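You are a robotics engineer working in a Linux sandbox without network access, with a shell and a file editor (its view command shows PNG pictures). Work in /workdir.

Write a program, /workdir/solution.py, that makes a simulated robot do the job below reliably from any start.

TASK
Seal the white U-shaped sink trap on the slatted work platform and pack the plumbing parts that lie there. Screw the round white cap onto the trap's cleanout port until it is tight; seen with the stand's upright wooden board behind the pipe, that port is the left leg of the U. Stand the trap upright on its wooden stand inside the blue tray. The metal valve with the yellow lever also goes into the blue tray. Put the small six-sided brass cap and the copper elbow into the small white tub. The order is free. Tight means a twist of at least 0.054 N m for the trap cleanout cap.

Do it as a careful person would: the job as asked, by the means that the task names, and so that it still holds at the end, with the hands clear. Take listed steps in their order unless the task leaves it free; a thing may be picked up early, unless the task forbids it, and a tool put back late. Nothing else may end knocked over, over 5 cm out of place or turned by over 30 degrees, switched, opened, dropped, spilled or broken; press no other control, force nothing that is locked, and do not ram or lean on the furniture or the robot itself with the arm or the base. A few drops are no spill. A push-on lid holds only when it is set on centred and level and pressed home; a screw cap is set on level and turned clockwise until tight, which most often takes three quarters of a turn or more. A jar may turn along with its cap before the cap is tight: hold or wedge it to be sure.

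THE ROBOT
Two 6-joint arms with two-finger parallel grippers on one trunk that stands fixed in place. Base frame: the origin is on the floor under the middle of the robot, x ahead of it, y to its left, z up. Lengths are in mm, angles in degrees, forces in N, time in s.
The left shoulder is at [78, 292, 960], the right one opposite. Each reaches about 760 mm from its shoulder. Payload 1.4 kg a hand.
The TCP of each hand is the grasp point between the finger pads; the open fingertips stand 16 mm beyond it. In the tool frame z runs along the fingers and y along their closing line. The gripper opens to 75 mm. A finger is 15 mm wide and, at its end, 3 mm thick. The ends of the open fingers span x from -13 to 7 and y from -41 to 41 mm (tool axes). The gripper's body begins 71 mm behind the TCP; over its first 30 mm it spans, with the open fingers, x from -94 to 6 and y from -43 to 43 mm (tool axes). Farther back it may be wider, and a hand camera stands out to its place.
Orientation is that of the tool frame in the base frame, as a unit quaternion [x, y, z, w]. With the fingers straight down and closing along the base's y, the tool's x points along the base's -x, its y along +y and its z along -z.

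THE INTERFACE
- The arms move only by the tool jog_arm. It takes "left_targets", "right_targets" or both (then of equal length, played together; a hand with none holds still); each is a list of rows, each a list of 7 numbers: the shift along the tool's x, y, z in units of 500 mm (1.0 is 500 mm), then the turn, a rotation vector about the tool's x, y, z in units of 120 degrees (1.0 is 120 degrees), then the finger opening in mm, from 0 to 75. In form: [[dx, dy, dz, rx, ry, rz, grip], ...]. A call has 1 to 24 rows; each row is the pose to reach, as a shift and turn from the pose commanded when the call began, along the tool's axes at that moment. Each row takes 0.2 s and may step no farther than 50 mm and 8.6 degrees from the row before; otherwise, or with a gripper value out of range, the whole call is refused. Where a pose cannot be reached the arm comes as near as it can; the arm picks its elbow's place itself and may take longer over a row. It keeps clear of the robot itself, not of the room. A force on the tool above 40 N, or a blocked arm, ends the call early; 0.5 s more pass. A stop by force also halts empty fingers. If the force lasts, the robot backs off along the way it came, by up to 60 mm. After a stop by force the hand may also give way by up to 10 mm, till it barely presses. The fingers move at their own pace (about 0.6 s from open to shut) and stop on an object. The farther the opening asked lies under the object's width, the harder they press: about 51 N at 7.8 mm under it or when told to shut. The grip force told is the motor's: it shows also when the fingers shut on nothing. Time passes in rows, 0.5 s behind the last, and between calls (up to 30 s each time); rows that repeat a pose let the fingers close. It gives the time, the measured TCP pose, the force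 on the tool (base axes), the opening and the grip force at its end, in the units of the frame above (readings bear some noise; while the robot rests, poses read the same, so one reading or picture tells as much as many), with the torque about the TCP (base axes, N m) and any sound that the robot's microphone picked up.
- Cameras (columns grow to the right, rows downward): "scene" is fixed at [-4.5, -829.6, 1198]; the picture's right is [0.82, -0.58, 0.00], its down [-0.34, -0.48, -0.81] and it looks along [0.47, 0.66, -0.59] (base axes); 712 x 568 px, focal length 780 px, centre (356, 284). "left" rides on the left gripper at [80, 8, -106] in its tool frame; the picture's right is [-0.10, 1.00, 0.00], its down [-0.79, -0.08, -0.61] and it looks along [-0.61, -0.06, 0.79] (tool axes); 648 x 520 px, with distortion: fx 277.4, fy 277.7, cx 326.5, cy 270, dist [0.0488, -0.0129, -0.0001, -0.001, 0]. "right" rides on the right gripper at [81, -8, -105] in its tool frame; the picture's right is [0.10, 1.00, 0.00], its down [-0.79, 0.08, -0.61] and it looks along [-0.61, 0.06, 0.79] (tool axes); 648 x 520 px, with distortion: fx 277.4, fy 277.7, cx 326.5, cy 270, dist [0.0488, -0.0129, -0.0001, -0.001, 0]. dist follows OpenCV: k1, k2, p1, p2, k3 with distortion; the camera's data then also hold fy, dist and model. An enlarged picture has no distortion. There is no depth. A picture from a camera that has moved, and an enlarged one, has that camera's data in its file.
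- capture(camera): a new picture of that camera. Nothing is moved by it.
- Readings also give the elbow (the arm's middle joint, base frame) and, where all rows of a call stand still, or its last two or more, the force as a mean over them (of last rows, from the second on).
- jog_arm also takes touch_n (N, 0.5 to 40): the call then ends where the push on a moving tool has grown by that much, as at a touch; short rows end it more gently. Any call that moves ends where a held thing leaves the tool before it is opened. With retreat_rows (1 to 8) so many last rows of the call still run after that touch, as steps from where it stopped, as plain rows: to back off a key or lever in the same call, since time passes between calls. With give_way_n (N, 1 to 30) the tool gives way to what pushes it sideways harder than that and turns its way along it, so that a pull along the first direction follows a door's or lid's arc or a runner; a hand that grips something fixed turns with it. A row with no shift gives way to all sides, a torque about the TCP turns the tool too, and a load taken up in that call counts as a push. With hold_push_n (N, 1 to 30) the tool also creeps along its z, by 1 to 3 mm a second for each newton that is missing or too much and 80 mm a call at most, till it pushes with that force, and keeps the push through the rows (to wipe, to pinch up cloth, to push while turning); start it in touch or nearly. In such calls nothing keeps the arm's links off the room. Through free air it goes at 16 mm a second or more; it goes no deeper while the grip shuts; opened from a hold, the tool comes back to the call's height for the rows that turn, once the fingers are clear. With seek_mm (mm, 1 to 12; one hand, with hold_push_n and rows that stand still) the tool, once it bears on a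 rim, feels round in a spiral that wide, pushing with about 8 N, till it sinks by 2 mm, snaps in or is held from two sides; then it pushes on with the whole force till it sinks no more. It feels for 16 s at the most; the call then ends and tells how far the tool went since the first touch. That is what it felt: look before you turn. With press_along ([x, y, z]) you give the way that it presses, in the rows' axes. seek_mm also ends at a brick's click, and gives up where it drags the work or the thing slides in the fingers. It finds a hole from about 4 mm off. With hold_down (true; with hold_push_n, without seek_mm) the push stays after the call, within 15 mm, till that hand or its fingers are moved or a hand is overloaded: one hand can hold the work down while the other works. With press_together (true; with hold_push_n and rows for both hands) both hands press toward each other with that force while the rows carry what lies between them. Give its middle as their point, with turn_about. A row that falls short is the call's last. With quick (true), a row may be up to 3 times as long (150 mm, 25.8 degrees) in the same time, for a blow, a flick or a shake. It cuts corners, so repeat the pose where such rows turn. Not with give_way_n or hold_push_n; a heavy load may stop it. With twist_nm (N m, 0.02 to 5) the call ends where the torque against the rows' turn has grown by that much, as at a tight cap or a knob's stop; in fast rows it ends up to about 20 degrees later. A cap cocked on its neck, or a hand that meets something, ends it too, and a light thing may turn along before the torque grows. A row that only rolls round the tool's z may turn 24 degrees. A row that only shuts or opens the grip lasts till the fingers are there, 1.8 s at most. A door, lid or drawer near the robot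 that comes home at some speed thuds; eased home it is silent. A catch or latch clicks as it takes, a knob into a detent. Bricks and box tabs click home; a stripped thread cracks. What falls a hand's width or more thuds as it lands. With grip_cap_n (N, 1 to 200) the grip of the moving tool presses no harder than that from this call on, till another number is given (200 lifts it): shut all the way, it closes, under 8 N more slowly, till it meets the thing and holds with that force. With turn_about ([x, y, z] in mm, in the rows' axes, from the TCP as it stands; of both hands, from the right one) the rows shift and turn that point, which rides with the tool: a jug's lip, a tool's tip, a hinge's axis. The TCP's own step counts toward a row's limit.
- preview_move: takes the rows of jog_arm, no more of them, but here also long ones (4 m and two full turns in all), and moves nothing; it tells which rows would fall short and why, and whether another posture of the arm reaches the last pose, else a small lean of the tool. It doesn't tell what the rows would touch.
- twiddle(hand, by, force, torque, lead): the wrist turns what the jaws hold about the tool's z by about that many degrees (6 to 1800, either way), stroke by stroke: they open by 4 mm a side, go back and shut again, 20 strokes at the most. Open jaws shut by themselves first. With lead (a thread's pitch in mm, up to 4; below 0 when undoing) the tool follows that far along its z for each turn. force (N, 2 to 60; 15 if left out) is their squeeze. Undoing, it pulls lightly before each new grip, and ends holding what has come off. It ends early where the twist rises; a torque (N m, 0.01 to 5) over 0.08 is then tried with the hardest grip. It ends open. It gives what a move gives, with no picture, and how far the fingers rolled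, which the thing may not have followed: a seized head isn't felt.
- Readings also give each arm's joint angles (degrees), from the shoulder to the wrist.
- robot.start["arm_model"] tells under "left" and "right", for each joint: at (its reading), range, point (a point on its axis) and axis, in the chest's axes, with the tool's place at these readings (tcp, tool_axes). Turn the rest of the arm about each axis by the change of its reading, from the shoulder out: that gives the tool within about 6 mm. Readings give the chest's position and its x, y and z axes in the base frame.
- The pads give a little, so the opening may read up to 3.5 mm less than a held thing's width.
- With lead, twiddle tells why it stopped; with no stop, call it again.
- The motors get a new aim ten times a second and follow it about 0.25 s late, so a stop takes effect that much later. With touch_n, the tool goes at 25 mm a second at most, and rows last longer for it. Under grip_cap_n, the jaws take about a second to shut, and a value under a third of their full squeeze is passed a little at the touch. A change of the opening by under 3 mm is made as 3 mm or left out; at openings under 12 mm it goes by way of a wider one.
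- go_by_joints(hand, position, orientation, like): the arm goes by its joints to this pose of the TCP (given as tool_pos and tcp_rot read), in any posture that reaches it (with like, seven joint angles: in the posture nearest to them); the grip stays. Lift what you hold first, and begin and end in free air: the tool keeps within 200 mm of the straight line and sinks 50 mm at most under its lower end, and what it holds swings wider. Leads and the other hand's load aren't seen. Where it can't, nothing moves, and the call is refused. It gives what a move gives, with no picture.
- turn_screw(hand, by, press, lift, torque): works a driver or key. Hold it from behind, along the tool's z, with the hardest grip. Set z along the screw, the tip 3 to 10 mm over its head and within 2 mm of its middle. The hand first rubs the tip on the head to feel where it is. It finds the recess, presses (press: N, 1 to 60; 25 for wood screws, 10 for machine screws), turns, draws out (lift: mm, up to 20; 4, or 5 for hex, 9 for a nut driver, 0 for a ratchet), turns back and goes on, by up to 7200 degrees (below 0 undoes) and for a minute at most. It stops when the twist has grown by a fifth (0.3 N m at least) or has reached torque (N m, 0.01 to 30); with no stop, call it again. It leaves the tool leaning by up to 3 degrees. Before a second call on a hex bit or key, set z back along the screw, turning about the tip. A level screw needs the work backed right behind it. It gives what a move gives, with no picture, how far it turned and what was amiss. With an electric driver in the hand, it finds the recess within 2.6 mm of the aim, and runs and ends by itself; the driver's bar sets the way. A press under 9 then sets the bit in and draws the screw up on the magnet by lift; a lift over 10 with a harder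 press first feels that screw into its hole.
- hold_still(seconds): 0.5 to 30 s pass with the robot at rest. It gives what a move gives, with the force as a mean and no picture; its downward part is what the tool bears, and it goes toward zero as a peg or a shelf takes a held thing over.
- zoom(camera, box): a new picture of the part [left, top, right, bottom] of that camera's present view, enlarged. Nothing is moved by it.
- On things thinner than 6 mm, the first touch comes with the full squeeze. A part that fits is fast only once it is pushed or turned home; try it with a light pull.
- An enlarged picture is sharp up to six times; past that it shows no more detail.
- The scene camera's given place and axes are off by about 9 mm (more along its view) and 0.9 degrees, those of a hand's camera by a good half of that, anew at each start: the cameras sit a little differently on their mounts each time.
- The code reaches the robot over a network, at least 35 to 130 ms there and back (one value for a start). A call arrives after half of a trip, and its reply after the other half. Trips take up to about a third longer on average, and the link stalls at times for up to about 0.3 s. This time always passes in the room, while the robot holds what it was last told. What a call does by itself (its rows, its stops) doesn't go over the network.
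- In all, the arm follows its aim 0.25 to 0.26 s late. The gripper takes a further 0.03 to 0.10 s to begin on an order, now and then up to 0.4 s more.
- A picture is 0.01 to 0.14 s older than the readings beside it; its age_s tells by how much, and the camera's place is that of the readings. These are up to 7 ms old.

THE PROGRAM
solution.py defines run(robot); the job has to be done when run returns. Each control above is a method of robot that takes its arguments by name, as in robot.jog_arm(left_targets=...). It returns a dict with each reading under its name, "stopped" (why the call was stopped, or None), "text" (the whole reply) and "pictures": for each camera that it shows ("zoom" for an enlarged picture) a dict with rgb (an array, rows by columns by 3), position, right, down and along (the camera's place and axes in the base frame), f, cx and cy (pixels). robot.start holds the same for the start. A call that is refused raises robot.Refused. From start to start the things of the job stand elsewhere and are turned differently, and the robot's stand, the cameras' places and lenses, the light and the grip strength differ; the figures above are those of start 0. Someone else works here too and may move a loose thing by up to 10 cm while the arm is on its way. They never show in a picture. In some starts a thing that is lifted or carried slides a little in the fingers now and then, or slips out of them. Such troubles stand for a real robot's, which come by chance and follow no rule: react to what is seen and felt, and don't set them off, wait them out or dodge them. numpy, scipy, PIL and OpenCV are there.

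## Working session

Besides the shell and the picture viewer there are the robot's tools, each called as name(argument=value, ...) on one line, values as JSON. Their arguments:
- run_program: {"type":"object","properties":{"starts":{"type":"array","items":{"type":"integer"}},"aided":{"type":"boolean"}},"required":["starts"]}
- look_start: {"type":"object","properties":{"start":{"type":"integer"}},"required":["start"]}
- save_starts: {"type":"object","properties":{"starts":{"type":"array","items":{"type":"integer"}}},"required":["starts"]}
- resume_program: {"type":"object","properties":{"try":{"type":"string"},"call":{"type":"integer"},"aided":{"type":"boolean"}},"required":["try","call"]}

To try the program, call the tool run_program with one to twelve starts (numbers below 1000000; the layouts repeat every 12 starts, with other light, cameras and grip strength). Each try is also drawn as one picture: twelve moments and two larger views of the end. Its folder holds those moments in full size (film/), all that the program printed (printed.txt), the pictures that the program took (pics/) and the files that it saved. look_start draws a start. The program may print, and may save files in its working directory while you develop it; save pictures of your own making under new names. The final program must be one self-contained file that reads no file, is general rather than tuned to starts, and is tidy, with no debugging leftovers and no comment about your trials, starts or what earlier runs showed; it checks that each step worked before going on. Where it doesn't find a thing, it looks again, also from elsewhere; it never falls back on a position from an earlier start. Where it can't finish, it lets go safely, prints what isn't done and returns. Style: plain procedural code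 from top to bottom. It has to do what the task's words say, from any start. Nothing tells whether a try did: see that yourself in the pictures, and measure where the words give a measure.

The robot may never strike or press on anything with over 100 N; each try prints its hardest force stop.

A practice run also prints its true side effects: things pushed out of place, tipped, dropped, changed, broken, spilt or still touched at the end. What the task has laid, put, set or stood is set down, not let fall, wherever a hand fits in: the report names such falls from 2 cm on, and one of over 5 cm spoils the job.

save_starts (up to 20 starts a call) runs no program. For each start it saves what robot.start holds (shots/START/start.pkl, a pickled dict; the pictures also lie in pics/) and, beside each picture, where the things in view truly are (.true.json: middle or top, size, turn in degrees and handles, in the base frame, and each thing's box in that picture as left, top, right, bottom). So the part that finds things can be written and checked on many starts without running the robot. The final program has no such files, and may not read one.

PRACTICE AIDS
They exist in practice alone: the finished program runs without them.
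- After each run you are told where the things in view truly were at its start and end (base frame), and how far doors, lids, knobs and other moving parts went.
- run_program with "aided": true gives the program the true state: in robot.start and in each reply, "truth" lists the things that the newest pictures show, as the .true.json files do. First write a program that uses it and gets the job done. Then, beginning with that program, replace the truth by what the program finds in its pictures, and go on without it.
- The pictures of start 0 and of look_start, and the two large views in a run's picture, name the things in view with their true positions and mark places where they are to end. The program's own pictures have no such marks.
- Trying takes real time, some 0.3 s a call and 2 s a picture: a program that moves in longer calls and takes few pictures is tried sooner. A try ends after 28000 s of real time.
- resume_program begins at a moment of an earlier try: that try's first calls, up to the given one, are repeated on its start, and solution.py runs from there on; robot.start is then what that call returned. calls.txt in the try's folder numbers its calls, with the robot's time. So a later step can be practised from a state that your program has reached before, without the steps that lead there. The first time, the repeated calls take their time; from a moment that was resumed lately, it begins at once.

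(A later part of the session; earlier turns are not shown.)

View /workdir/m.png

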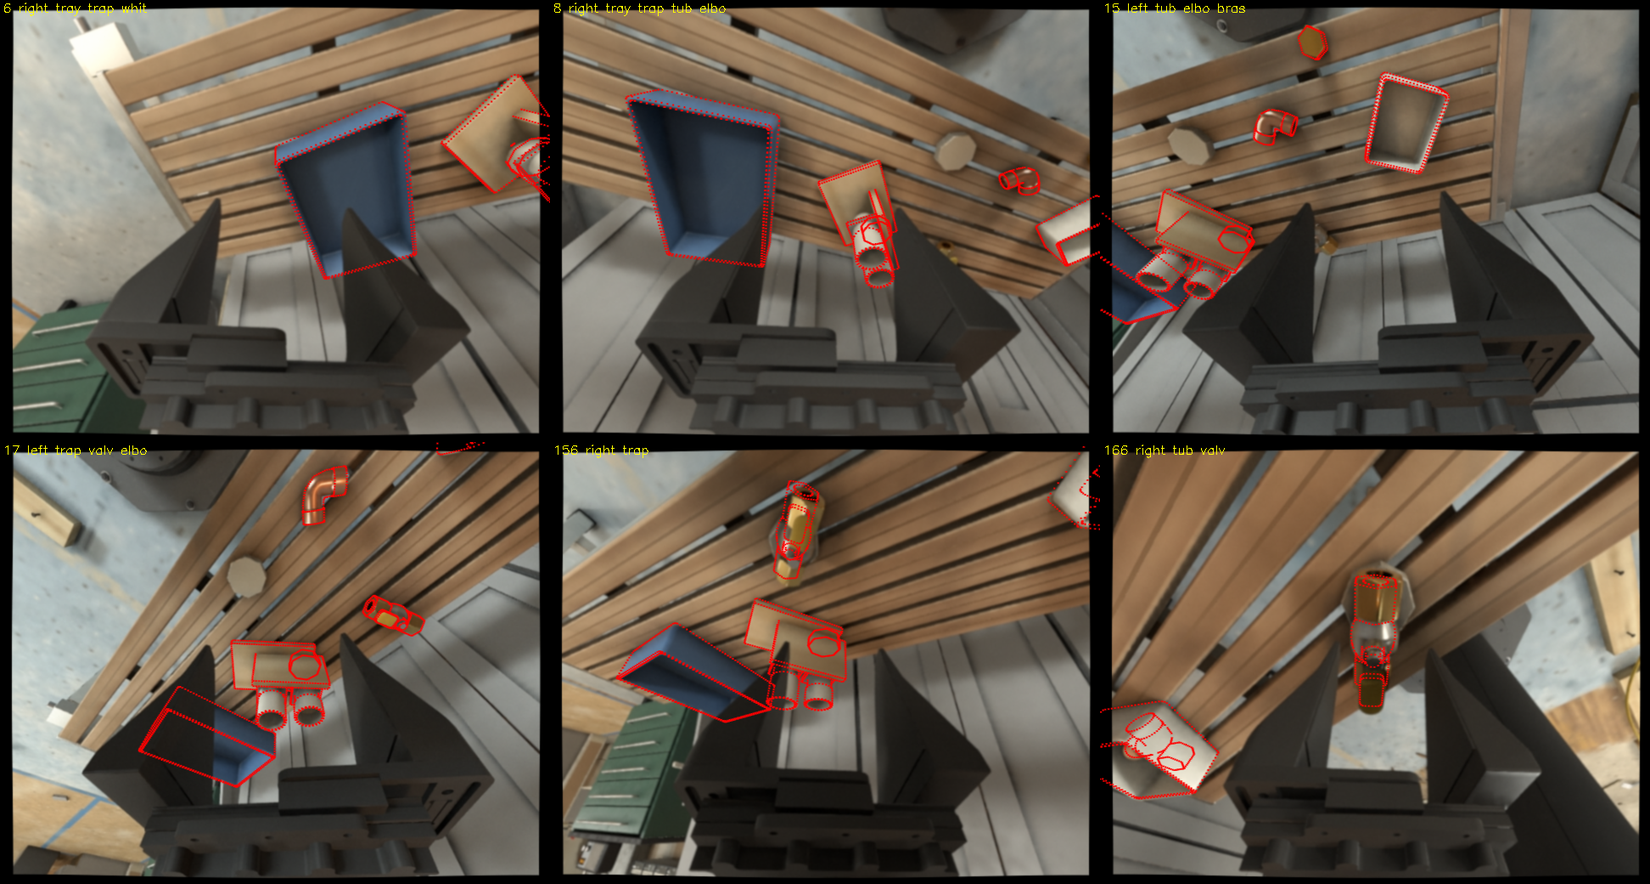

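```bash
cd /workdir; ls; wc -l src/*
```

```text
dev
m.png
m0.png
m1.png
m2.png
mk.sh
mleft0.png
mleft1.png
mright0.png
mright1.png
pics
runs
shots
solution.py
src
start0
  307 src/a_geometry.py
  349 src/b_vision.py
  127 src/c_arm.py
  223 src/d_plan.py
  144 src/e_look.py
  439 src/f_task.py
 1589 total
```

```bash
cd /workdir; cat src/a_geometry.py src/b_vision.py
```

```text
"""Cap the sink trap and pack the plumbing parts.

Poses are 4x4 matrices in the platform's frame: the origin is in the middle of its
top, x runs across the slats away from the robot, z is up. Units are mm and degrees.
Every hand picture is matched to the slats, which corrects the arm's own readings.
"""
from functools import cache

import cv2
import numpy as np
from numpy.linalg import inv, norm
from scipy.spatial import ConvexHull
from scipy.spatial.transform import Rotation

SIDE = {"left": 1, "right": -1}
ARMS = {}        # hand -> calibration and present state
THINGS = {}      # name -> pose where it was last seen
CHECKED = set()  # things that have been seen since they were last handled
SCREWING = {}    # the cap's pose on the trap, how far it is turned, and whether it is tight


class Trouble(Exception):
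    """A step did not work."""


# ---------------------------------------------------------------- geometry

def shift(x, y, z):
    offset = np.stack(np.broadcast_arrays(x, y, z), -1)
    pose = np.tile(np.eye(4), offset.shape[:-1] + (1, 1))
    pose[..., :3, 3] = offset
    return pose


def turn(axis, degrees):
    angle = np.radians(degrees)
    i, j = ("xyz".index(axis) + 1) % 3, ("xyz".index(axis) + 2) % 3
    pose = np.tile(np.eye(4), np.shape(angle) + (1, 1))
    pose[..., i, i] = pose[..., j, j] = np.cos(angle)
    pose[..., j, i], pose[..., i, j] = np.sin(angle), -np.sin(angle)
    return pose


def motion(vector):
    """Pose of a shift and a rotation vector."""
    vector = np.asarray(vector, float)
    pose = shift(vector[..., 0], vector[..., 1], vector[..., 2])
    pose[..., :3, :3] = Rotation.from_rotvec(vector[..., 3:6], degrees=True).as_matrix()
    return pose


def between(first, second):
    """Shift and rotation vector from one pose to another, in the axes of the first."""
    step = inv(first) @ second
    spin = Rotation.from_matrix(step[..., :3, :3]).as_rotvec(degrees=True)
    return np.concatenate([step[..., :3, 3], spin], -1)


def apply(pose, points):
    return points @ np.swapaxes(pose[..., :3, :3], -1, -2) + pose[..., None, :3, 3]


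def yaw_of(pose):
    return np.degrees(np.arctan2(pose[1, 0], pose[0, 0]))


def upright(pose, z):
    """The pose made level and set to this height."""
    return shift(pose[0, 3], pose[1, 3], z) @ turn("z", yaw_of(pose))


def grid(*axes):
    """All combinations of the given values, one flat array for each axis."""
    return [values.ravel() for values in np.meshgrid(*axes, indexing="ij")]


def unit(vectors):
    return vectors / np.maximum(norm(vectors, axis=-1, keepdims=True), 1e-9)


def ramp(value, low, high):
    return np.clip((value - low) / (high - low), 0, 1)


# ---------------------------------------------------------------- shapes

def box(x, y, z):
    return np.stack(grid(x, y, z), -1).astype(float)


def prism(sides, radius, z, x=0, phase=0):
    angle, height = grid(np.radians(phase + 360 * np.arange(sides) / sides), z)
    return np.stack([x + radius * np.cos(angle), radius * np.sin(angle), height], -1)


def rounded_box(half_x, half_y, radius, z):
    corners = prism(16, radius, z, phase=11.25)
    return corners + np.sign(corners) * [half_x - radius, half_y - radius, 0]


def laid(points, z):
    """An upright shape laid along x with its axis at height z."""
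    return points[:, [2, 0, 1]] + [0, 0, z]


def bend(radius, bore, angles):
    """Convex pieces of a pipe that curves round the z axis."""
    ring = prism(16, bore, [0], x=radius)[:, [0, 2, 1]]
    rings = apply(turn("z", angles), ring)
    return [np.vstack(pair) for pair in zip(rings, rings[1:])]


def inside(planes, points, margin):
    return (points @ planes[:, :3].T + planes[:, 3] < margin).all(-1)


def make_shape(parts, spacing, **facts):
    """Edge samples and bounding planes of a list of (convex part, colour)."""
    hulls = [ConvexHull(corners) for corners, _ in parts]
    planes = [np.unique(hull.equations.round(4), axis=0) for hull in hulls]
    points, directions, faces, joined = [], [], [], []
    for hull, (corners, colour) in zip(hulls, parts):
        first = len(points)
        for face, corner in zip(*grid(range(len(hull.simplices)), range(3))):
            pair = hull.equations[[face, hull.neighbors[face, corner]]]
            if face < hull.neighbors[face, corner] and pair[0, :3] @ pair[1, :3] < 0.9999:
                start, end = corners[np.delete(hull.simplices[face], corner)]
                count = max(1, round(norm(end - start) / spacing))
                points += [start + (end - start) * (k + 0.5) / count for k in range(count)]
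                directions += [unit(end - start)] * count
                faces += [pair] * count
        seams = np.zeros(len(points) - first, bool)
        for other, (other_corners, other_colour) in zip(planes, parts):
            if other_corners is not corners and other_colour == colour:
                seams |= inside(other, np.array(points[first:]), 0.2)
        joined += list(seams)
    keep = ~np.array(joined)
    return dict(parts=parts, planes=planes, points=np.array(points)[keep],
                directions=np.array(directions)[keep], faces=np.array(faces)[keep], **facts)


def hidden(shape, eye, points):
    """Which points lie behind a part of the shape, seen from the eye."""
    behind = np.zeros(len(points), bool)
    for planes in shape["planes"]:
        near = points @ planes[:, :3].T + planes[:, 3] + 0.4
        far = planes[:, :3] @ eye + planes[:, 3] + 0.4
        crossing = near / np.where(abs(near - far) < 1e-9, 1e-9, near - far)
        enter = np.where(near > far, crossing, 0).max(1).clip(0)
        behind |= enter < np.where(near <= far, crossing, 1).min(1)
    return behind


def outline(shape, eye):
    """Points and directions of the silhouette and the sharp edges seen from the eye."""
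    faces = shape["faces"]
    facing = faces[..., :3] @ eye + faces[..., 3] > 0
    sharp = (faces[:, 0, :3] * faces[:, 1, :3]).sum(-1) < 0.45
    chosen = np.flatnonzero((facing[:, 0] != facing[:, 1]) | (facing.all(1) & sharp))
    chosen = chosen[~hidden(shape, eye, shape["points"][chosen])]
    return shape["points"][chosen], shape["directions"][chosen]


def container_shape(half_x, half_y, height, wall, colour, spacing):
    parts = [(rounded_box(half_x, half_y, 6, (0, height)), colour),
             (rounded_box(half_x - wall, half_y - wall, 3, (height - 0.2, height + 0.05)), "hollow")]
    return make_shape(parts, spacing, colour=colour, band=(3, height - 3), repeat=180,
                      room=(half_x - wall, half_y - wall))


def trap_shape(cap=None):
    """The trap on its stand; cap is the pose of the white cap on it, if it is on."""
    parts = [(box((-77.5, 62.5), (-50, 50), (0, 10)), "wood"),
             (box((-37, 77.5), (22.5, 32.5), (10, 84)), "wood")]
    for x, socket in ((PORT_X, (90, PORT_Z)), (47.5, (95, 120))):
        parts += [(prism(24, 21, socket, x), "white"),
                  (prism(24, 18.8, (socket[1] - 0.2, socket[1] + 0.05), x), "hollow"),
                  (prism(16, 19, (57, socket[0]), x), "white"),
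                  (box((x - 23, x + 23), (-22.5, 22.5), (67, 75)), "clamp")]
    for piece in bend(27.5, 19, np.arange(180, 361, 30)):
        parts.append((piece[:, [0, 2, 1]] + [20, 0, 57], "white"))
    if cap is not None:
        parts.append((apply(cap, CAP), "white"))
    return make_shape(parts, 4, colour="white", band=(96, 118), repeat=360)


def valve_shape():
    ball = np.vstack([prism(16, 17.5 * np.sqrt(1 - k * k), [23.5 * k]) for k in np.linspace(-0.75, 0.75, 7)])
    parts = [(laid(prism(6, 15.7, (17.5 * end, 42.5 * end), phase=30), 17.8), "yellow") for end in (-1, 1)]
    parts += [(laid(prism(16, 8.5, (42.3 * end, 42.55 * end)), 17.8), "hollow") for end in (-1, 1)]
    parts += [(laid(ball, 17.8), "steel"), (prism(12, 8, (30, 46)), "steel"), (prism(6, 5.8, (46, 52)), "steel"),
              (rounded_box(14, 8.6, 4, (48, 53)) + [28, 0, 0], "yellow")]
    return make_shape(parts, 2.5, colour="yellow", band=(14, 26), repeat=360)


def elbow_shape():
    socket = laid(prism(16, 12.5, (-24, -11.2)), 12.5) + [0, 11.2, 0]
    neck = laid(prism(16, 11.9, (-11.2, -3.8)), 12.5) + [0, 11.2, 0]
    pieces = [socket, socket[:, [1, 0, 2]], neck, neck[:, [1, 0, 2]]]
    pieces += [piece + [-3.8, -3.8, 12.5] for piece in bend(15, 11.9, np.arange(0, 91, 30))]
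    return make_shape([(piece, "copper") for piece in pieces], 2.5, colour="copper", band=(10, 15), repeat=360)


PORT_X, PORT_Z = -7.5, 130  # mouth of the cleanout port on the trap
FLOOR = 3                   # height of the containers' floors
CAP = prism(8, 27, (0, 18))
SHAPES = {
    "tray": container_shape(119.5, 79.5, 60, 4, "blue", 6),
    "tub": container_shape(49.5, 39.5, 50, 3, "white", 4),
    "trap": trap_shape(),
    "valve": valve_shape(),
    "elbow": elbow_shape(),
    "white cap": make_shape([(CAP, "white")], 2.5, colour="white", band=(2, 16), repeat=45),
    "brass cap": make_shape([(prism(6, 14.7, (0, 20), phase=30), "yellow")], 2, colour="yellow", band=(2, 18),
                            repeat=60),
}
SLATS, SLAT_HALF, PLATFORM_HALF = 48.6 * np.arange(-3, 4), 18.8, (165, 500)

# One finger in the tool's axes, y counted from its pad.
FINGER_OUTLINE = np.array([[7.7, 21.9, -51.5], [7, 6.4, -12.9], [6.5, 1.9, 14.6], [4.6, 0, 16], [-5.7, 0, 15.9],
                           [-18.1, -0.2, 0.6], [-32, 0.7, -15.5], [-49.2, 1.6, -36.4]])
FINGER = [np.vstack([box((-5.7, 6.5), (0, 2), [16]), box((-30, 7), (0, 6.4), [-13])]),
          np.vstack([box((-30, 7), (0, 6.4), [-13]), box((-62, 8), (0, 22), [-51]), box((-72, 8), (0, 23), [-62])]),
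          box((-94, 8), (0, 23), (-71, -62))]


def gripper_parts(opening):
    fingers = [(part + [0, opening / 2, 0]) * [1, side, 1] for part in FINGER for side in (-1, 1)]
    return fingers + [box((-94, 10), (-43, 43), (-115, -66))]


@cache
def hand_points(opening):
    """Points on the edges of the gripper, the wrist, and the camera with its stalk."""
    camera = apply(shift(87, 0, -115) @ turn("y", -38), box((-13, 13), (-21, 21), (-13, 13)))
    parts = gripper_parts(opening) + [camera, box((0, 80), (-14, 14), (-131, -119)), prism(6, 36, (-240, -115), -44)]
    return make_shape([(part, "black") for part in parts], 8)["points"]


# ---------------------------------------------------------------- kinematics

JOINT_LOW = np.array([-110, -86, 17, -86.5, -86, -116.5])
JOINT_HIGH = np.array([110, 116, 168, 86.5, 86, 116.5])

# An arm's calibration: pose of its base, joint offsets, sag under gravity, and present play.
CALIBRATION_GUESS = np.r_[np.zeros(12), 0, 0, 0, 0.8, 0.3, 0, np.zeros(6)]
CALIBRATION_SPREAD = np.r_[80, 15, 15, 1.2, 1.2, 2.5, 0.1, 2, 2, 2.5, 2, 2, 0.01, 0.5, 0.5, 0.5, 0.3, 0.01,
                           0.05, 0.12, 0.15, 0.25, 0.25, 0.3]


def chain(joints):
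    """Pose of the TCP relative to the arm's base."""
    yaw, shoulder, elbow, pitch, swing, roll = np.moveaxis(joints, -1, 0)
    return (turn("z", yaw) @ shift(20, 0, 0) @ turn("y", shoulder - 90) @ shift(264, 0, 0) @ turn("y", elbow)
            @ shift(245, 0, 60) @ turn("y", pitch) @ shift(74, 0, 0) @ turn("z", swing) @ turn("y", 90)
            @ turn("z", roll) @ shift(44, 0, 166.3))


def unchain(pose):
    """Joint angles for a pose relative to the arm's base; NaN beyond the arm's length."""
    wrist = pose @ [-44, 0, -166.3, 1]
    yaw = np.degrees(np.arctan2(wrist[..., 1], wrist[..., 0]))
    axes = turn("z", -yaw) @ pose
    swing = np.arcsin(np.clip(axes[..., 1, 2], -1, 1))
    dip = np.arctan2(-axes[..., 2, 2], axes[..., 0, 2])
    roll = np.arctan2(axes[..., 1, 0], axes[..., 1, 1])
    out = np.hypot(wrist[..., 0], wrist[..., 1]) - 20 - 74 * np.cos(dip)
    up = wrist[..., 2] + 74 * np.sin(dip)
    forearm = np.hypot(245, 60)
    cosine = (out ** 2 + up ** 2 - 264 ** 2 - forearm ** 2) / (2 * 264 * forearm)
    fold = np.arccos(np.where(abs(cosine) <= 1, cosine, np.nan))
    rise = np.arctan2(up, out) + np.arctan2(forearm * np.sin(fold), 264 + forearm * cosine)
    elbow = fold + np.arctan2(60, 245)
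    return np.degrees(np.stack([np.radians(yaw), np.pi / 2 - rise, elbow, dip + rise - elbow, swing, roll], -1))


def joint_error(joints, calibration):
    """True joint angles less the read ones."""
    _, shoulder, elbow, pitch, swing, _ = np.moveaxis(np.radians(joints), -1, 0)
    load = np.sin(np.stack([0 * swing, shoulder, shoulder + elbow, shoulder + elbow + pitch, -swing, 0 * swing], -1))
    return calibration[..., 6:12] + calibration[..., 12:18] * load + calibration[..., 18:]


def true_pose(joints, calibration):
    return motion(calibration[..., :6]) @ chain(joints + joint_error(joints, calibration))


def tool_pose(hand):
    return true_pose(ARMS[hand]["joints"], ARMS[hand]["calibration"])


def joints_for(hand, pose):
    """The readings at which the TCP truly has this pose."""
    calibration = ARMS[hand]["calibration"]
    joints = unchain(inv(motion(calibration[:6])) @ pose)
    return joints - joint_error(joints - joint_error(joints, calibration), calibration)


def slack(joints):
    """Degrees left to the nearest joint limit; negative where the pose cannot be reached."""
    return np.nan_to_num(np.minimum(joints - JOINT_LOW, JOINT_HIGH - joints).min(-1), nan=-99)


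def pointing(position, yaw, tilt=0):
    """Tool pose with the fingers down, their tips swung out toward yaw by tilt."""
    return shift(*position) @ turn("z", yaw) @ turn("y", 180 - np.asarray(tilt, float))


# ---------------------------------------------------------------- pictures

def sample(image, pixels):
    flat = pixels.reshape(-1, 2).astype(np.float32)
    table = np.zeros((len(flat) // 512 + 1, 512, 2), np.float32)
    table.reshape(-1, 2)[:len(flat)] = flat
    values = cv2.remap(image, table, None, cv2.INTER_LINEAR).reshape(-1, *image.shape[2:])
    return values[:len(flat)].reshape(pixels.shape[:-1] + image.shape[2:])


def project(view, pose, points):
    """Pixels of points whose frame has this pose in the camera's axes."""
    local = apply(pose, points)
    return local[..., :2] / np.maximum(local[..., 2:], 5) * view["focal"] + view["centre"]


def paint(image, view, pose, parts, value, rim=0):
    """Fill the silhouettes of convex parts."""
    for corners in parts:
        if apply(pose, corners)[:, 2].min() > 5:
            hull = cv2.convexHull(project(view, pose, corners).round().astype(np.int32))
            cv2.fillConvexPoly(image, hull, value)
            if rim:
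                cv2.polylines(image, [hull], True, value, 2 * rim)


def make_view(picture):
    """The undistorted picture with the images that edges are sought in."""
    focal = np.array([picture["f"], picture.get("fy", picture["f"])])
    centre = np.array([picture["cx"], picture["cy"]])
    lens = np.array([[focal[0], 0, centre[0]], [0, focal[1], centre[1]], [0, 0, 1]])
    distortion = np.array(picture.get("dist", np.zeros(5)), float)
    rgb = np.asarray(picture["rgb"], np.float32)
    valid = cv2.undistort(np.ones(rgb.shape[:2], np.float32), lens, distortion)
< truncated lines 343-397 >
...= state + np.vstack([0 * state, 1e-3 * np.eye(len(state))])
            misses = ((project(view, placing(probes), points) - targets) * normals).sum(-1)
            slopes = (misses[1:] - misses[0]) / 1e-3
            weighted = slopes * found / (noise * (1 + (misses[0] / (0.35 * reach)) ** 2)) ** 2
            known = weighted @ slopes.T + information
            state = state - np.linalg.solve(known, weighted @ misses[0] + information @ (state - expected))
        offsets = np.where(found, abs(misses[0]), 9)
    return state, known, offsets


def prior_of(expected, spread):
    return np.asarray(expected, float), np.diag(1 / np.square(spread))


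# ---------------------------------------------------------------- calibration

def finger_edges(opening):
    points, directions = [], []
    for side in (-1, 1):
        corners = ((FINGER_OUTLINE + [0, opening / 2, 0]) * [1, side, 1])[::side]
        for start, end in zip(corners, corners[1:]):
            for share in np.linspace(0.15, 0.85, int(norm(end - start) / 3) + 1):
                points.append(start + share * (end - start))
                directions.append(unit(end - start))
    return np.array(points), np.array(directions)


def calibrate_mount(hand, view):
    """Find where the camera sits on the gripper from the outline of the open fingers."""
    arm = ARMS[hand]
    edges = finger_edges(arm["opening"])
    sideways = np.arange(-15, 15.1, 1.5)
    shifts = np.stack(grid(sideways, sideways, np.arange(-36, 36.1, 3), [0], [0], [0]), -1)

    def placing(state):
        return motion(state) @ inv(arm["mount"])

    normals = edge_pixels(view, placing(np.zeros(6)), *edges)[1]
    merit = np.clip(contrast(view["dark"], project(view, placing(shifts), edges[0]), normals, 2.5), -0.5, 0.5)
    state, _, offsets = fit_edges(view, view["dark"], 0.1, lambda pose: edges, placing, shifts[merit.mean(1).argmax()],
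                                  prior_of(np.zeros(6), [4, 4, 10, 0.35, 0.35, 0.35]), (2, 1.5, 1, 1), 0.7)
    if (offsets < 0.7).sum() < 0.6 * len(edges[0]):
        raise Trouble(f"the {hand} fingers are not recognised in their picture")
    arm["mount"] = inv(placing(state))


def slat_edges(eye):
    """The slats' long edges that show well from the eye, directed so that the wood lies on the same side of each."""
    slat, side, angle = grid(SLATS, (-1, 1), np.radians(np.arange(-70, 70.1, 1.25)))
    x = slat + side * SLAT_HALF
    y = eye[1] + np.hypot(x - eye[0], eye[2]) * np.tan(angle)
    near = side * (eye[0] - x) > 0  # a rounded edge shows lower on the camera's side
    keep = (abs(y) < PLATFORM_HALF[1] - 5) & (abs(x - eye[0]) < 3.2 * eye[2]) & ~(near & (abs(x) > SLATS[-1]))
    return np.stack([x, y, -1.0 - near], -1)[keep], np.outer(side, [0, 1, 0])[keep]


def search_platform(view, camera):
    """Rough camera pose over the slats, for a camera known to some degrees and a platform somewhere ahead."""
    slopes = np.stack([cv2.Sobel(view["warmth"], cv2.CV_32F, *order) for order in ((1, 0), (0, 1))], -1)
    size = norm(slopes, axis=-1) * view["clear"]
    rows, columns = np.nonzero(size > np.percentile(size, 90))
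    pixels, across = np.stack([columns, rows], -1)[::4], unit(slopes[rows, columns])[::4]
    rays, beside, ahead = (np.c_[(p - view["centre"]) / view["focal"], np.ones(len(p))] @ camera[:3, :3].T
                           for p in (pixels, pixels + across[:, ::-1] * [-1, 1], pixels + across))
    planes = unit(np.cross(rays, beside))
    useful = (abs(planes[:, 1]) < 0.2) & (unit(rays)[:, 2] < -0.3)
    rays, rising = rays[useful], np.sign(((ahead - rays) * planes).sum(-1) * planes[:, 0])[useful]
    slat, side = grid(SLATS, (-1, 1))
    comb = np.exp(-0.5 * ((np.arange(-200, 201, 2)[:, None] - slat - side * SLAT_HALF) / 2.5) ** 2) @ -side
    tilts = np.arange(-7, 7.1, 1.75)
    best = -np.inf, camera
    for spin in motion(np.stack(grid([0], [0], [0], tilts, tilts, np.arange(-7, 7.1, 0.875)), -1)):
        x = camera[0, 3] - camera[2, 3] * (rays @ spin[0, :3]) / (rays @ spin[2, :3])
        votes = np.correlate(np.bincount(np.clip(x / 2 + 176.5, 0, 352).astype(int), rising, 353)[1:-1], comb)
        if votes.max() > best[0]:
            place = camera[:3, 3] - [2 * votes.argmax() - 150, 0, 0]
            best = votes.max(), shift(*place) @ spin @ shift(*-camera[:3, 3]) @ camera
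    return best[1]


def platform_middle(view, camera):
    """The x and y of the middle of the slats, for a camera that may be out by whole slats and along them."""
    xs, ys = (SLATS[1] - SLATS[0]) * np.arange(-5, 6), np.arange(-800, 801, 4)
    slat, y, side = grid(xs, ys, (-1, 1))
    pixels, normals = edge_pixels(view, inv(camera), np.stack([slat + side * SLAT_HALF, y, 0 * y - 1], -1),
                                  np.outer(side, [0, 1, 0]))
    steps = np.clip(contrast(view["warmth"], pixels, normals, 1.2), -0.1, 0.1) - 0.015
    votes = (steps * sample(view["clear"], pixels)).reshape(len(xs), len(ys), 2).sum(-1)
    votes = cv2.blur(votes, (PLATFORM_HALF[1] // 2 + 1, len(SLATS)), borderType=cv2.BORDER_CONSTANT)
    i, j = np.unravel_index(votes.argmax(), votes.shape)
    return xs[i], ys[j]


def align(hand, view):
    """Match the picture to the slats, update the arm's calibration and set the view's camera pose."""
    arm, bare = ARMS[hand], dict(view, clear=view["clear"].copy())
    expected, doubt = arm["calibration"].copy(), arm["doubt"].copy()
    expected[18:] = doubt[18:] = doubt[:, 18:] = 0
    doubt[18:, 18:] = np.diag(CALIBRATION_SPREAD[18:] ** 2)
    doubt[:3, :3] += np.diag([0.1, 1, 0.1])

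    def placing(state):
        return inv(true_pose(arm["joints"], state) @ arm["mount"])

    def fit(state, reaches=(14, 8, 4, 3)):
        state, known, offsets = fit_edges(bare, view["warmth"], 0.08, lambda pose: slat_edges(inv(pose)[:3, 3]),
                                          placing, state, (expected, inv(doubt)), reaches, 3)
        matched = (offsets < 0.8).sum()
        return state, known, matched * (matched > max(40, 0.45 * (offsets < 9).sum()))

    camera = inv(placing(expected))
    if arm["aligned"]:
        for name in THINGS.keys() - {arm["held"]}:
            paint(bare["clear"], view, inv(camera) @ THINGS[name], corners_of(name), 0, 2)
        draws = np.random.default_rng(0).normal(size=(1000, len(expected))) * np.linspace(0, 1.5, 1000)[:, None]
        guesses = expected + draws @ np.linalg.cholesky(doubt).T
        points, directions = slat_edges(camera[:3, 3])
        pixels, normals = edge_pixels(view, inv(camera), points, directions)
        seen = np.flatnonzero(sample(bare["clear"], pixels) > 0.99)[::3]
        steps = contrast(view["warmth"], project(view, placing(guesses), points[seen]), normals[seen], 1.5)
        best = guesses[steps.clip(-0.2, 0.2).sum(1).argmax()]
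        state, known, matched = max(fit(expected), fit(best, (4, 3, 2, 2)), key=lambda result: result[2])
    else:
        rough = search_platform(view, camera) @ inv(camera) @ motion(expected[:6])
        state, known, matched = fit(np.r_[between(np.eye(4), rough), expected[6:]])
        if matched:
            state[:2] -= platform_middle(view, inv(placing(state)))
            expected[1] = state[1]
            state, known, matched = fit(state)
    if matched:
        arm.update(calibration=state, doubt=inv(known), aligned=True)
    view.update(aligned=bool(matched), camera=tool_pose(hand) @ arm["mount"])


# ---------------------------------------------------------------- finding things

RARITY = dict(white=0, blue=0.7, yellow=1, copper=1)  # how surely a colour belongs to a thing


def add_colours(hand, view):
    """How much each pixel looks like each material (0 to 1), judged against the platform's wood."""
    tint = view["tone"] - view["tone"][..., 1:2] * np.float32([1, 0, 1])
    slat, x, y = grid(SLATS, (-10, 0, 10), np.arange(-490, 491, 4))
    pixels = project(view, inv(view["camera"]), np.stack([slat + x, y, 0 * y], -1))
    wood, woods = sample(tint, pixels[sample(view["clear"], pixels) > 0.99]), ARMS[hand]["woods"]
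    if len(wood) and view["aligned"]:
        woods.append(np.median(wood[np.argsort(wood[:, 0] - wood[:, 2])[len(wood) // 4:]], axis=0))
    if woods:
        usual, leeway = np.median(woods, axis=0), np.float32([0.03, 0.3, 0.03])
        tint -= np.clip(woods[-1], usual - leeway, usual + leeway)
    red, green, blue = cv2.split(cv2.GaussianBlur(tint, (0, 0), 0.8))
    cool = (blue - red) / 2
    view["colours"] = dict(
        white=ramp(cool, 0.05, 0.11) * ramp(cool, 0.33, 0.26) * ramp(green, -1.1, -0.7),
        blue=ramp(cool, 0.22, 0.34) * ramp(green, -2, -1.6),
        yellow=ramp(-blue - red, 0.04, 0.16) * ramp(-blue, 0.06, 0.16),
        copper=ramp(red + 0.4 * blue, 0.03, 0.09) * ramp(green, -1.6, -1.1))


def corners_of(name):
    return [corners for corners, _ in SHAPES[name]["parts"]]


def add_edge_maps(view):
    """For each of eight level directions, how much an edge of that direction lies near each pixel."""
    right, down = (cv2.Sobel(view["tone"], cv2.CV_32F, *order, scale=0.25) for order in ((1, 0), (0, 1)))
    xx, xy, yy = (cv2.GaussianBlur(product.sum(2), (0, 0), 0.7) for product in (right ** 2, right * down, down ** 2))
    angle = 0.5 * np.arctan2(2 * xy, xx - yy)
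    rows, columns = np.indices(angle.shape)
    offset = (columns - view["centre"][0]) * np.cos(angle) + (rows - view["centre"][1]) * np.sin(angle)
    planes = np.stack([np.cos(angle), np.sin(angle), -offset / view["focal"][0]], -1) @ view["camera"][:3, :3].T
    heading = np.arctan2(planes[..., 0], -planes[..., 1])
    strength = ramp(np.sqrt(np.hypot(xx - yy, 2 * xy)), 0.05, 0.16) * (1 - 0.5 * np.sin(heading) ** 60)
    width = 2 * int(np.clip(2.7 * view["focal"][0] / view["camera"][2, 3], 1, 4)) + 1
    spread = cv2.getStructuringElement(cv2.MORPH_ELLIPSE, (width, width))
    maps = [cv2.dilate((strength * np.cos(heading - k * np.pi / 8) ** 8).astype(np.float32), spread) for k in range(8)]
    view["edge maps"] = np.stack(maps, -1)


def candidates(view, name, count, area):
    """Upright poses within an area (x range, y range) that best match the picture's edges and colours."""
    shape, cell = SHAPES[name], 3
    points, directions = outline(shape, np.array([1.0, 1, 5000]))
    keep = np.flatnonzero(abs(directions[:, 2]) < 0.5)
    keep = keep[::len(keep) // 80 + 1]
    points, directions = points[keep], directions[keep]
    heights, level = np.unique(5 * np.round(points[:, 2] / 5), return_inverse=True)
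    radius = norm(points[:, :2], axis=1).max() + 8
    pad = int(radius / cell) + 2
    xs, ys = (np.arange(low - pad * cell, high + pad * cell, cell) for low, high in area)

    def layer(image, z):
        pixels = project(view, inv(view["camera"]), np.stack(grid(xs, ys, [z]), -1))
        clear = sample(view["clear"], pixels)[:, None]
        values = sample(image, pixels).reshape(len(pixels), -1) * clear + 0.4 * (1 - clear)
        return values.T.reshape(-1, len(xs), len(ys))

    colour = np.min([layer(view["colours"][shape["colour"]], z) for z in shape["band"]], axis=0)
    layers = np.vstack([layer(view["edge maps"], z) for z in heights] + [colour])
    windows = np.lib.stride_tricks.sliding_window_view((250 * layers).astype(np.uint8),
                                                       (len(xs) - 2 * pad, len(ys) - 2 * pad), (1, 2))
    spots = np.stack(grid(*[np.linspace(-radius, radius, 13)] * 2, [np.mean(shape["band"])]), -1)
    spots = spots[norm(spots[:, :2], axis=1) <= radius]
    coloured = [planes for planes, part in zip(shape["planes"], shape["parts"]) if part[1] == shape["colour"]]
    body, near = (np.any([inside(planes, spots, margin) for planes in coloured], axis=0) for margin in (-1, 2))
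    weights = body / body.sum() - RARITY[shape["colour"]] * ~near / (~near).sum()
    spots, weights = spots[weights != 0], weights[weights != 0].astype(np.float32)
    yaws = np.linspace(0, shape["repeat"], int(shape["repeat"] * radius / 380) + 1, endpoint=False)
    merits = []
    for yaw in yaws:
        i, j = (apply(turn("z", yaw), points)[:, :2] / cell + pad).round().astype(int).T
        heading = np.round((np.degrees(np.arctan2(directions[:, 1], directions[:, 0])) + yaw) / 22.5).astype(int)
        edges = windows[8 * level + heading % 8, i, j].sum(0, dtype=np.uint16) / len(i)
        i, j = (apply(turn("z", yaw), spots)[:, :2] / cell + pad).round().astype(int).T
        tint = np.tensordot(weights, windows[-1, i, j], 1) * (0.25 + RARITY[shape["colour"]])
        merits.append((edges + tint) / 250)
    merits, poses = np.array(merits), []
    while len(poses) < count and merits.max() > 0.6:
        k, i, j = np.unravel_index(merits.argmax(), merits.shape)
        poses.append(shift(xs[i + pad], ys[j + pad], 0) @ turn("z", yaws[k]))
        alike = abs((yaws - yaws[k] + shape["repeat"] / 2) % shape["repeat"] - shape["repeat"] / 2) <= 25
        merits[alike, max(i - 3, 0):i + 4, max(j - 3, 0):j + 4] = 0
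    return poses


def fit_thing(view, name, pose, spread, reaches, frame=None):
    """Fit a thing's pose, letting it move by about spread in the given frame (its own by default).

    Returns the pose, how well the picture bears it out (0 to 1), and the share of it that is in view.
    """
    shape = SHAPES[name]
    frame = pose if frame is None else frame

    def placing(state):
        return inv(view["camera"]) @ frame @ motion(state) @ inv(frame) @ pose

    def model(local):
        return outline(shape, inv(local)[:3, 3])

    likeness, rarity = view["colours"][shape["colour"]], RARITY[shape["colour"]]
    image = np.dstack([view["tone"] * (1 - 0.5 * rarity), likeness * (0.1 + 0.4 * rarity)])
    local = placing(fit_edges(view, image, 0.06, model, placing, np.zeros(6), prior_of(np.zeros(6), spread),
                              reaches, 1.5)[0])
    pixels, normals = edge_pixels(view, local, *model(local))
    seen = sample(view["clear"], pixels) > 0.99
    area = np.zeros_like(view["clear"])
    for corners, colour in sorted(shape["parts"], key=lambda part: -norm(apply(local, part[0]).mean(0))):
        if colour != "hollow":
            paint(area, view, local, [corners], int(colour == shape["colour"]))
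    if seen.sum() < 8 or not (area * view["clear"]).any():
        return pose, 0, 0
    pixels, normals = pixels[seen], normals[seen]
    across = np.max([contrast(image, pixels + step * normals, normals) for step in (-0.8, 0, 0.8)], axis=0)
    along = contrast(image, pixels, normals[:, ::-1] * [-1, 1])
    edges = ramp(across, 0.03, 0.12) * ramp(along / (across + 0.01), 0.65, 0.3)
    width = 2 * int(5 * view["focal"][0] / norm(local[:3, 3])) + 3
    ring = cv2.dilate(area, np.ones((width, width), np.uint8)) - area
    within, around = (np.average(likeness, weights=part * view["clear"] + 1e-9) for part in (area, ring))
    return view["camera"] @ local, edges.mean() * ramp(within - rarity * around, 0, 0.5 + 0.4 * rarity), seen.mean()
```

```bash
cd /workdir; sed -n 25,95p src/b_vision.py; cat src/c_arm.py
```

```text
                cv2.polylines(image, [hull], True, value, 2 * rim)


def make_view(picture):
    """The undistorted picture with the images that edges are sought in."""
    focal = np.array([picture["f"], picture.get("fy", picture["f"])])
    centre = np.array([picture["cx"], picture["cy"]])
    lens = np.array([[focal[0], 0, centre[0]], [0, focal[1], centre[1]], [0, 0, 1]])
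    distortion = np.array(picture.get("dist", np.zeros(5)), float)
    rgb = np.asarray(picture["rgb"], np.float32)
    valid = cv2.undistort(np.ones(rgb.shape[:2], np.float32), lens, distortion)
    rgb = cv2.GaussianBlur(cv2.undistort(rgb, lens, distortion), (0, 0), 0.6)
    warmth = rgb[..., 0] - 0.7 * rgb[..., 2]
    return dict(focal=focal, centre=centre, tone=np.log(rgb + 4), dark=-np.log(rgb.mean(2) + 10),
                warmth=warmth / max(np.percentile(warmth, 90), 10),
                clear=cv2.erode(valid, np.ones((7, 7), np.uint8), borderValue=0).round())


def contrast(image, pixels, normals, gap=0.8):
    """Step across an edge: signed in a grey image, its size in a colour image."""
    step = sample(image, pixels - gap * normals) - sample(image, pixels + gap * normals)
    return step if image.ndim == 2 else norm(step, axis=-1)


def edge_pixels(view, pose, points, directions):
    pixels = project(view, pose, points)
    along = unit(project(view, pose, points + 0.1 * directions) - pixels)
    return pixels, along[..., ::-1] * [-1, 1]


def nearest_edges(image, pixels, normals, reach, faint):
    """How far along each normal the picture's edge lies, and whether there is one."""
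    steps = np.linspace(-1, 1, 25)
    strength = contrast(image, pixels[:, None] + (reach[:, None] * steps)[..., None] * normals[:, None],
                        normals[:, None])
    rows = np.arange(len(pixels))
    peak = (strength[:, 1:-1] >= strength[:, :-2]) & (strength[:, 1:-1] > strength[:, 2:])
    merit = np.minimum(strength, 3 * faint + 0.2 * strength) * np.exp(-steps ** 2)
    best = np.where(peak, merit[:, 1:-1], -9).argmax(1) + 1
    before, top, after = (strength[rows, best + k] for k in (-1, 0, 1))
    fine = np.clip(0.5 * (before - after) / np.minimum(before - 2 * top + after, -1e-6), -1, 1)
    return reach * (steps[best] + fine / 12), peak.any(1) & (top > faint)


def fit_edges(view, image, faint, model, placing, state, prior, reaches, noise):
    """Adjust a state till the model's edges lie on the picture's.

    placing(state) is the model's pose in the camera's axes, model(pose) its edges, and prior the
    expected state with its information matrix. Returns the state, its information, and the offset
    in pixels of each edge point in view (9 where no edge is found).
    """
    expected, information = prior
    known, offsets = information, np.zeros(0)
    for reach in reaches:
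        pose = placing(state)
        points, directions = model(pose)
        pixels, normals = edge_pixels(view, pose, points, directions)
        seen = sample(view["clear"], pixels) > 0.99
        if seen.sum() < 8:
            return state, information, np.zeros(0)
        points, pixels, normals = points[seen], pixels[seen], normals[seen]
        reach = np.clip(reach * view["focal"][0] / apply(pose, points)[:, 2], 2.5, 24)
        offsets, found = nearest_edges(image, pixels, normals, reach, faint)
        targets = pixels + offsets[:, None] * normals
        for _ in range(3):
            probes = state + np.vstack([0 * state, 1e-3 * np.eye(len(state))])
            misses = ((project(view, placing(probes), points) - targets) * normals).sum(-1)
            slopes = (misses[1:] - misses[0]) / 1e-3
            weighted = slopes * found / (noise * (1 + (misses[0] / (0.35 * reach)) ** 2)) ** 2
            known = weighted @ slopes.T + information
            state = state - np.linalg.solve(known, weighted @ misses[0] + information @ (state - expected))

# ---------------------------------------------------------------- moving the arms

FRICTION_LAG = np.array([0.2, 0.8, 0.3, 0.3, 0.35, 0.3])  # how far each joint trails
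STIFFNESS = np.array([80, 80, 80, 10, 10, 10])            # of the joints, in N m per radian
EMPTY = 15                                                # fingers that shut farther than this hold nothing
PLATFORM_GUESS = np.array([500, 0, 500])                  # in the base frame, where the search begins


def arm_base(hand):
    return shift(60, 300 * SIDE[hand], 960)


def read_arms(reply):
    for hand, side in SIDE.items():
        angles = reply[hand + "_joint angles"]
        joints = np.array([-side * angles[0], angles[1], angles[3], angles[4],
                           side * (angles[5] - 90), -side * angles[6]])
        pose = chain(joints)
        pose[:3, 3] = reply[hand + "_tool_pos"] - arm_base(hand)[:3, 3]
        finer = unchain(pose)
        ARMS[hand].update(joints=finer if abs(finer - joints).max() < 0.3 else joints,
                          opening=reply[hand + "_opening"], squeeze=reply[hand + "_finger_force"])


def set_up(start):
    THINGS.clear()
    CHECKED.clear()
    for hand in SIDE:
        calibration = CALIBRATION_GUESS.copy()
        calibration[:3] = arm_base(hand)[:3, 3] - PLATFORM_GUESS
        ARMS[hand] = dict(calibration=calibration, doubt=np.diag(CALIBRATION_SPREAD ** 2), aligned=False, grip=75,
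                          command=None, heading=np.ones(6), load=0, held=None, woods=[])
    read_arms(start)
    for hand, arm in ARMS.items():
        picture = start["pictures"][hand]
        camera = shift(*picture["position"])
        axes = np.array([picture["right"], picture["down"], picture["along"]], float).T
        camera[:3, :3] = Rotation.from_matrix(axes).as_matrix()
        arm["mount"] = inv(arm_base(hand) @ chain(arm["joints"])) @ camera


def jump(robot, hand, joints):
    """Go by the robot's own joint motion, which also makes the commanded pose known."""
    pose = arm_base(hand) @ chain(joints)
    read_arms(robot.go_by_joints(hand=hand, position=pose[:3, 3].tolist(),
                                 orientation=Rotation.from_matrix(pose[:3, :3]).as_quat().tolist()))
    ARMS[hand]["command"] = joints


def row_lengths(joints, pace, spin):
    steps = between(chain(joints[:-1]), chain(joints[1:]))
    return np.maximum(norm(steps[:, :3], axis=1) / pace, norm(steps[:, 3:], axis=1) / spin)


def send(robot, hand, commands):
    """Play joint commands as rows of jog_arm; returns the last reply."""
    arm = ARMS[hand]
    if arm["command"] is None:
        jump(robot, hand, arm["joints"])
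    corners = np.vstack([arm["command"], commands])
    commands = np.vstack([np.linspace(a, b, int(length) + 2)[1:]
                          for a, b, length in zip(corners, corners[1:], row_lengths(corners, 45, 8))])
    for first in range(0, len(commands), 24):
        part = commands[first:first + 24]
        rows = between(chain(arm["command"]), chain(part)) / np.repeat([500, 120], 3)
        reply = robot.jog_arm(**{hand + "_targets": np.c_[rows, [arm["grip"]] * len(rows)].tolist()})
        read_arms(reply)
        arm["command"] = part[-1]
        if reply["stopped"] or abs(arm["joints"] - part[-1]).max() > 6:
            arm["command"] = None
            break
    return reply


def sag(joints):
    """Degrees by which the joints give way to each newton that hangs on the TCP."""
    levers = np.degrees(chain(joints + 0.01 * np.eye(6))[:, 2, 3] - chain(joints)[2, 3]) / 10
    return np.degrees(levers / STIFFNESS)


def follow(robot, hand, path, pace=30):
    """Move through joint readings, leading each joint by what friction and load make it trail."""
    arm = ARMS[hand]
    corners = np.vstack([arm["joints"], path])
    fine = np.vstack([corners[0]] + [np.linspace(a, b, 5)[1:] for a, b in zip(corners, corners[1:])])
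    travelled = np.r_[0, np.cumsum(row_lengths(fine, pace, 6) + 1e-6)]
    share = np.linspace(0, 1, int(1.4 * travelled[-1]) + 4)[1:]
    share = np.sin(np.pi / 2 * share) ** 1.5
    commands, anchor = [], arm["joints"]
    for joints in np.stack([np.interp(share * travelled[-1], travelled, angles) for angles in fine.T], -1):
        moving = abs(joints - anchor) > 0.04
        arm["heading"] = np.where(moving, np.sign(joints - anchor), arm["heading"])
        anchor = np.where(moving, joints, anchor)
        commands.append(joints + arm["heading"] * FRICTION_LAG + arm["load"] * sag(joints))
    reply = send(robot, hand, commands)
    if arm["command"] is None:
        raise Trouble(f"the {hand} arm was held up ({reply['stopped']})")
    if arm["held"] and arm["opening"] < EMPTY:
        raise Trouble(f"the {arm['held']} has slipped out")
    return reply


def straight(start, end):
    """Poses along the straight way from one pose to another."""
    step = between(start, end)
    count = int(max(norm(step[:3]) / 10, norm(step[3:]) / 4)) + 1
    return start @ motion(np.linspace(0, 1, count + 1)[1:, None] * step)


def move(robot, hand, pose, pace=20, tolerance=3.0, free=True):
    """Move the TCP straight to a pose, and correct till it is there."""
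    for _ in range(5):
        path = joints_for(hand, straight(tool_pose(hand), pose))
        if slack(path).min() < -1:
            raise Trouble(f"the {hand} arm cannot reach")
        reply = follow(robot, hand, path, pace)
        miss = between(tool_pose(hand), pose)
        if norm(miss[:3]) + 1.5 * norm(miss[3:]) < tolerance or not free:
            break
    return reply


def set_grip(robot, hand, opening):
    arm = ARMS[hand]
    arm["grip"] = float(np.clip(opening, 0, 75))
    return send(robot, hand, [arm["joints"] if arm["command"] is None else arm["command"]] * 3)
```

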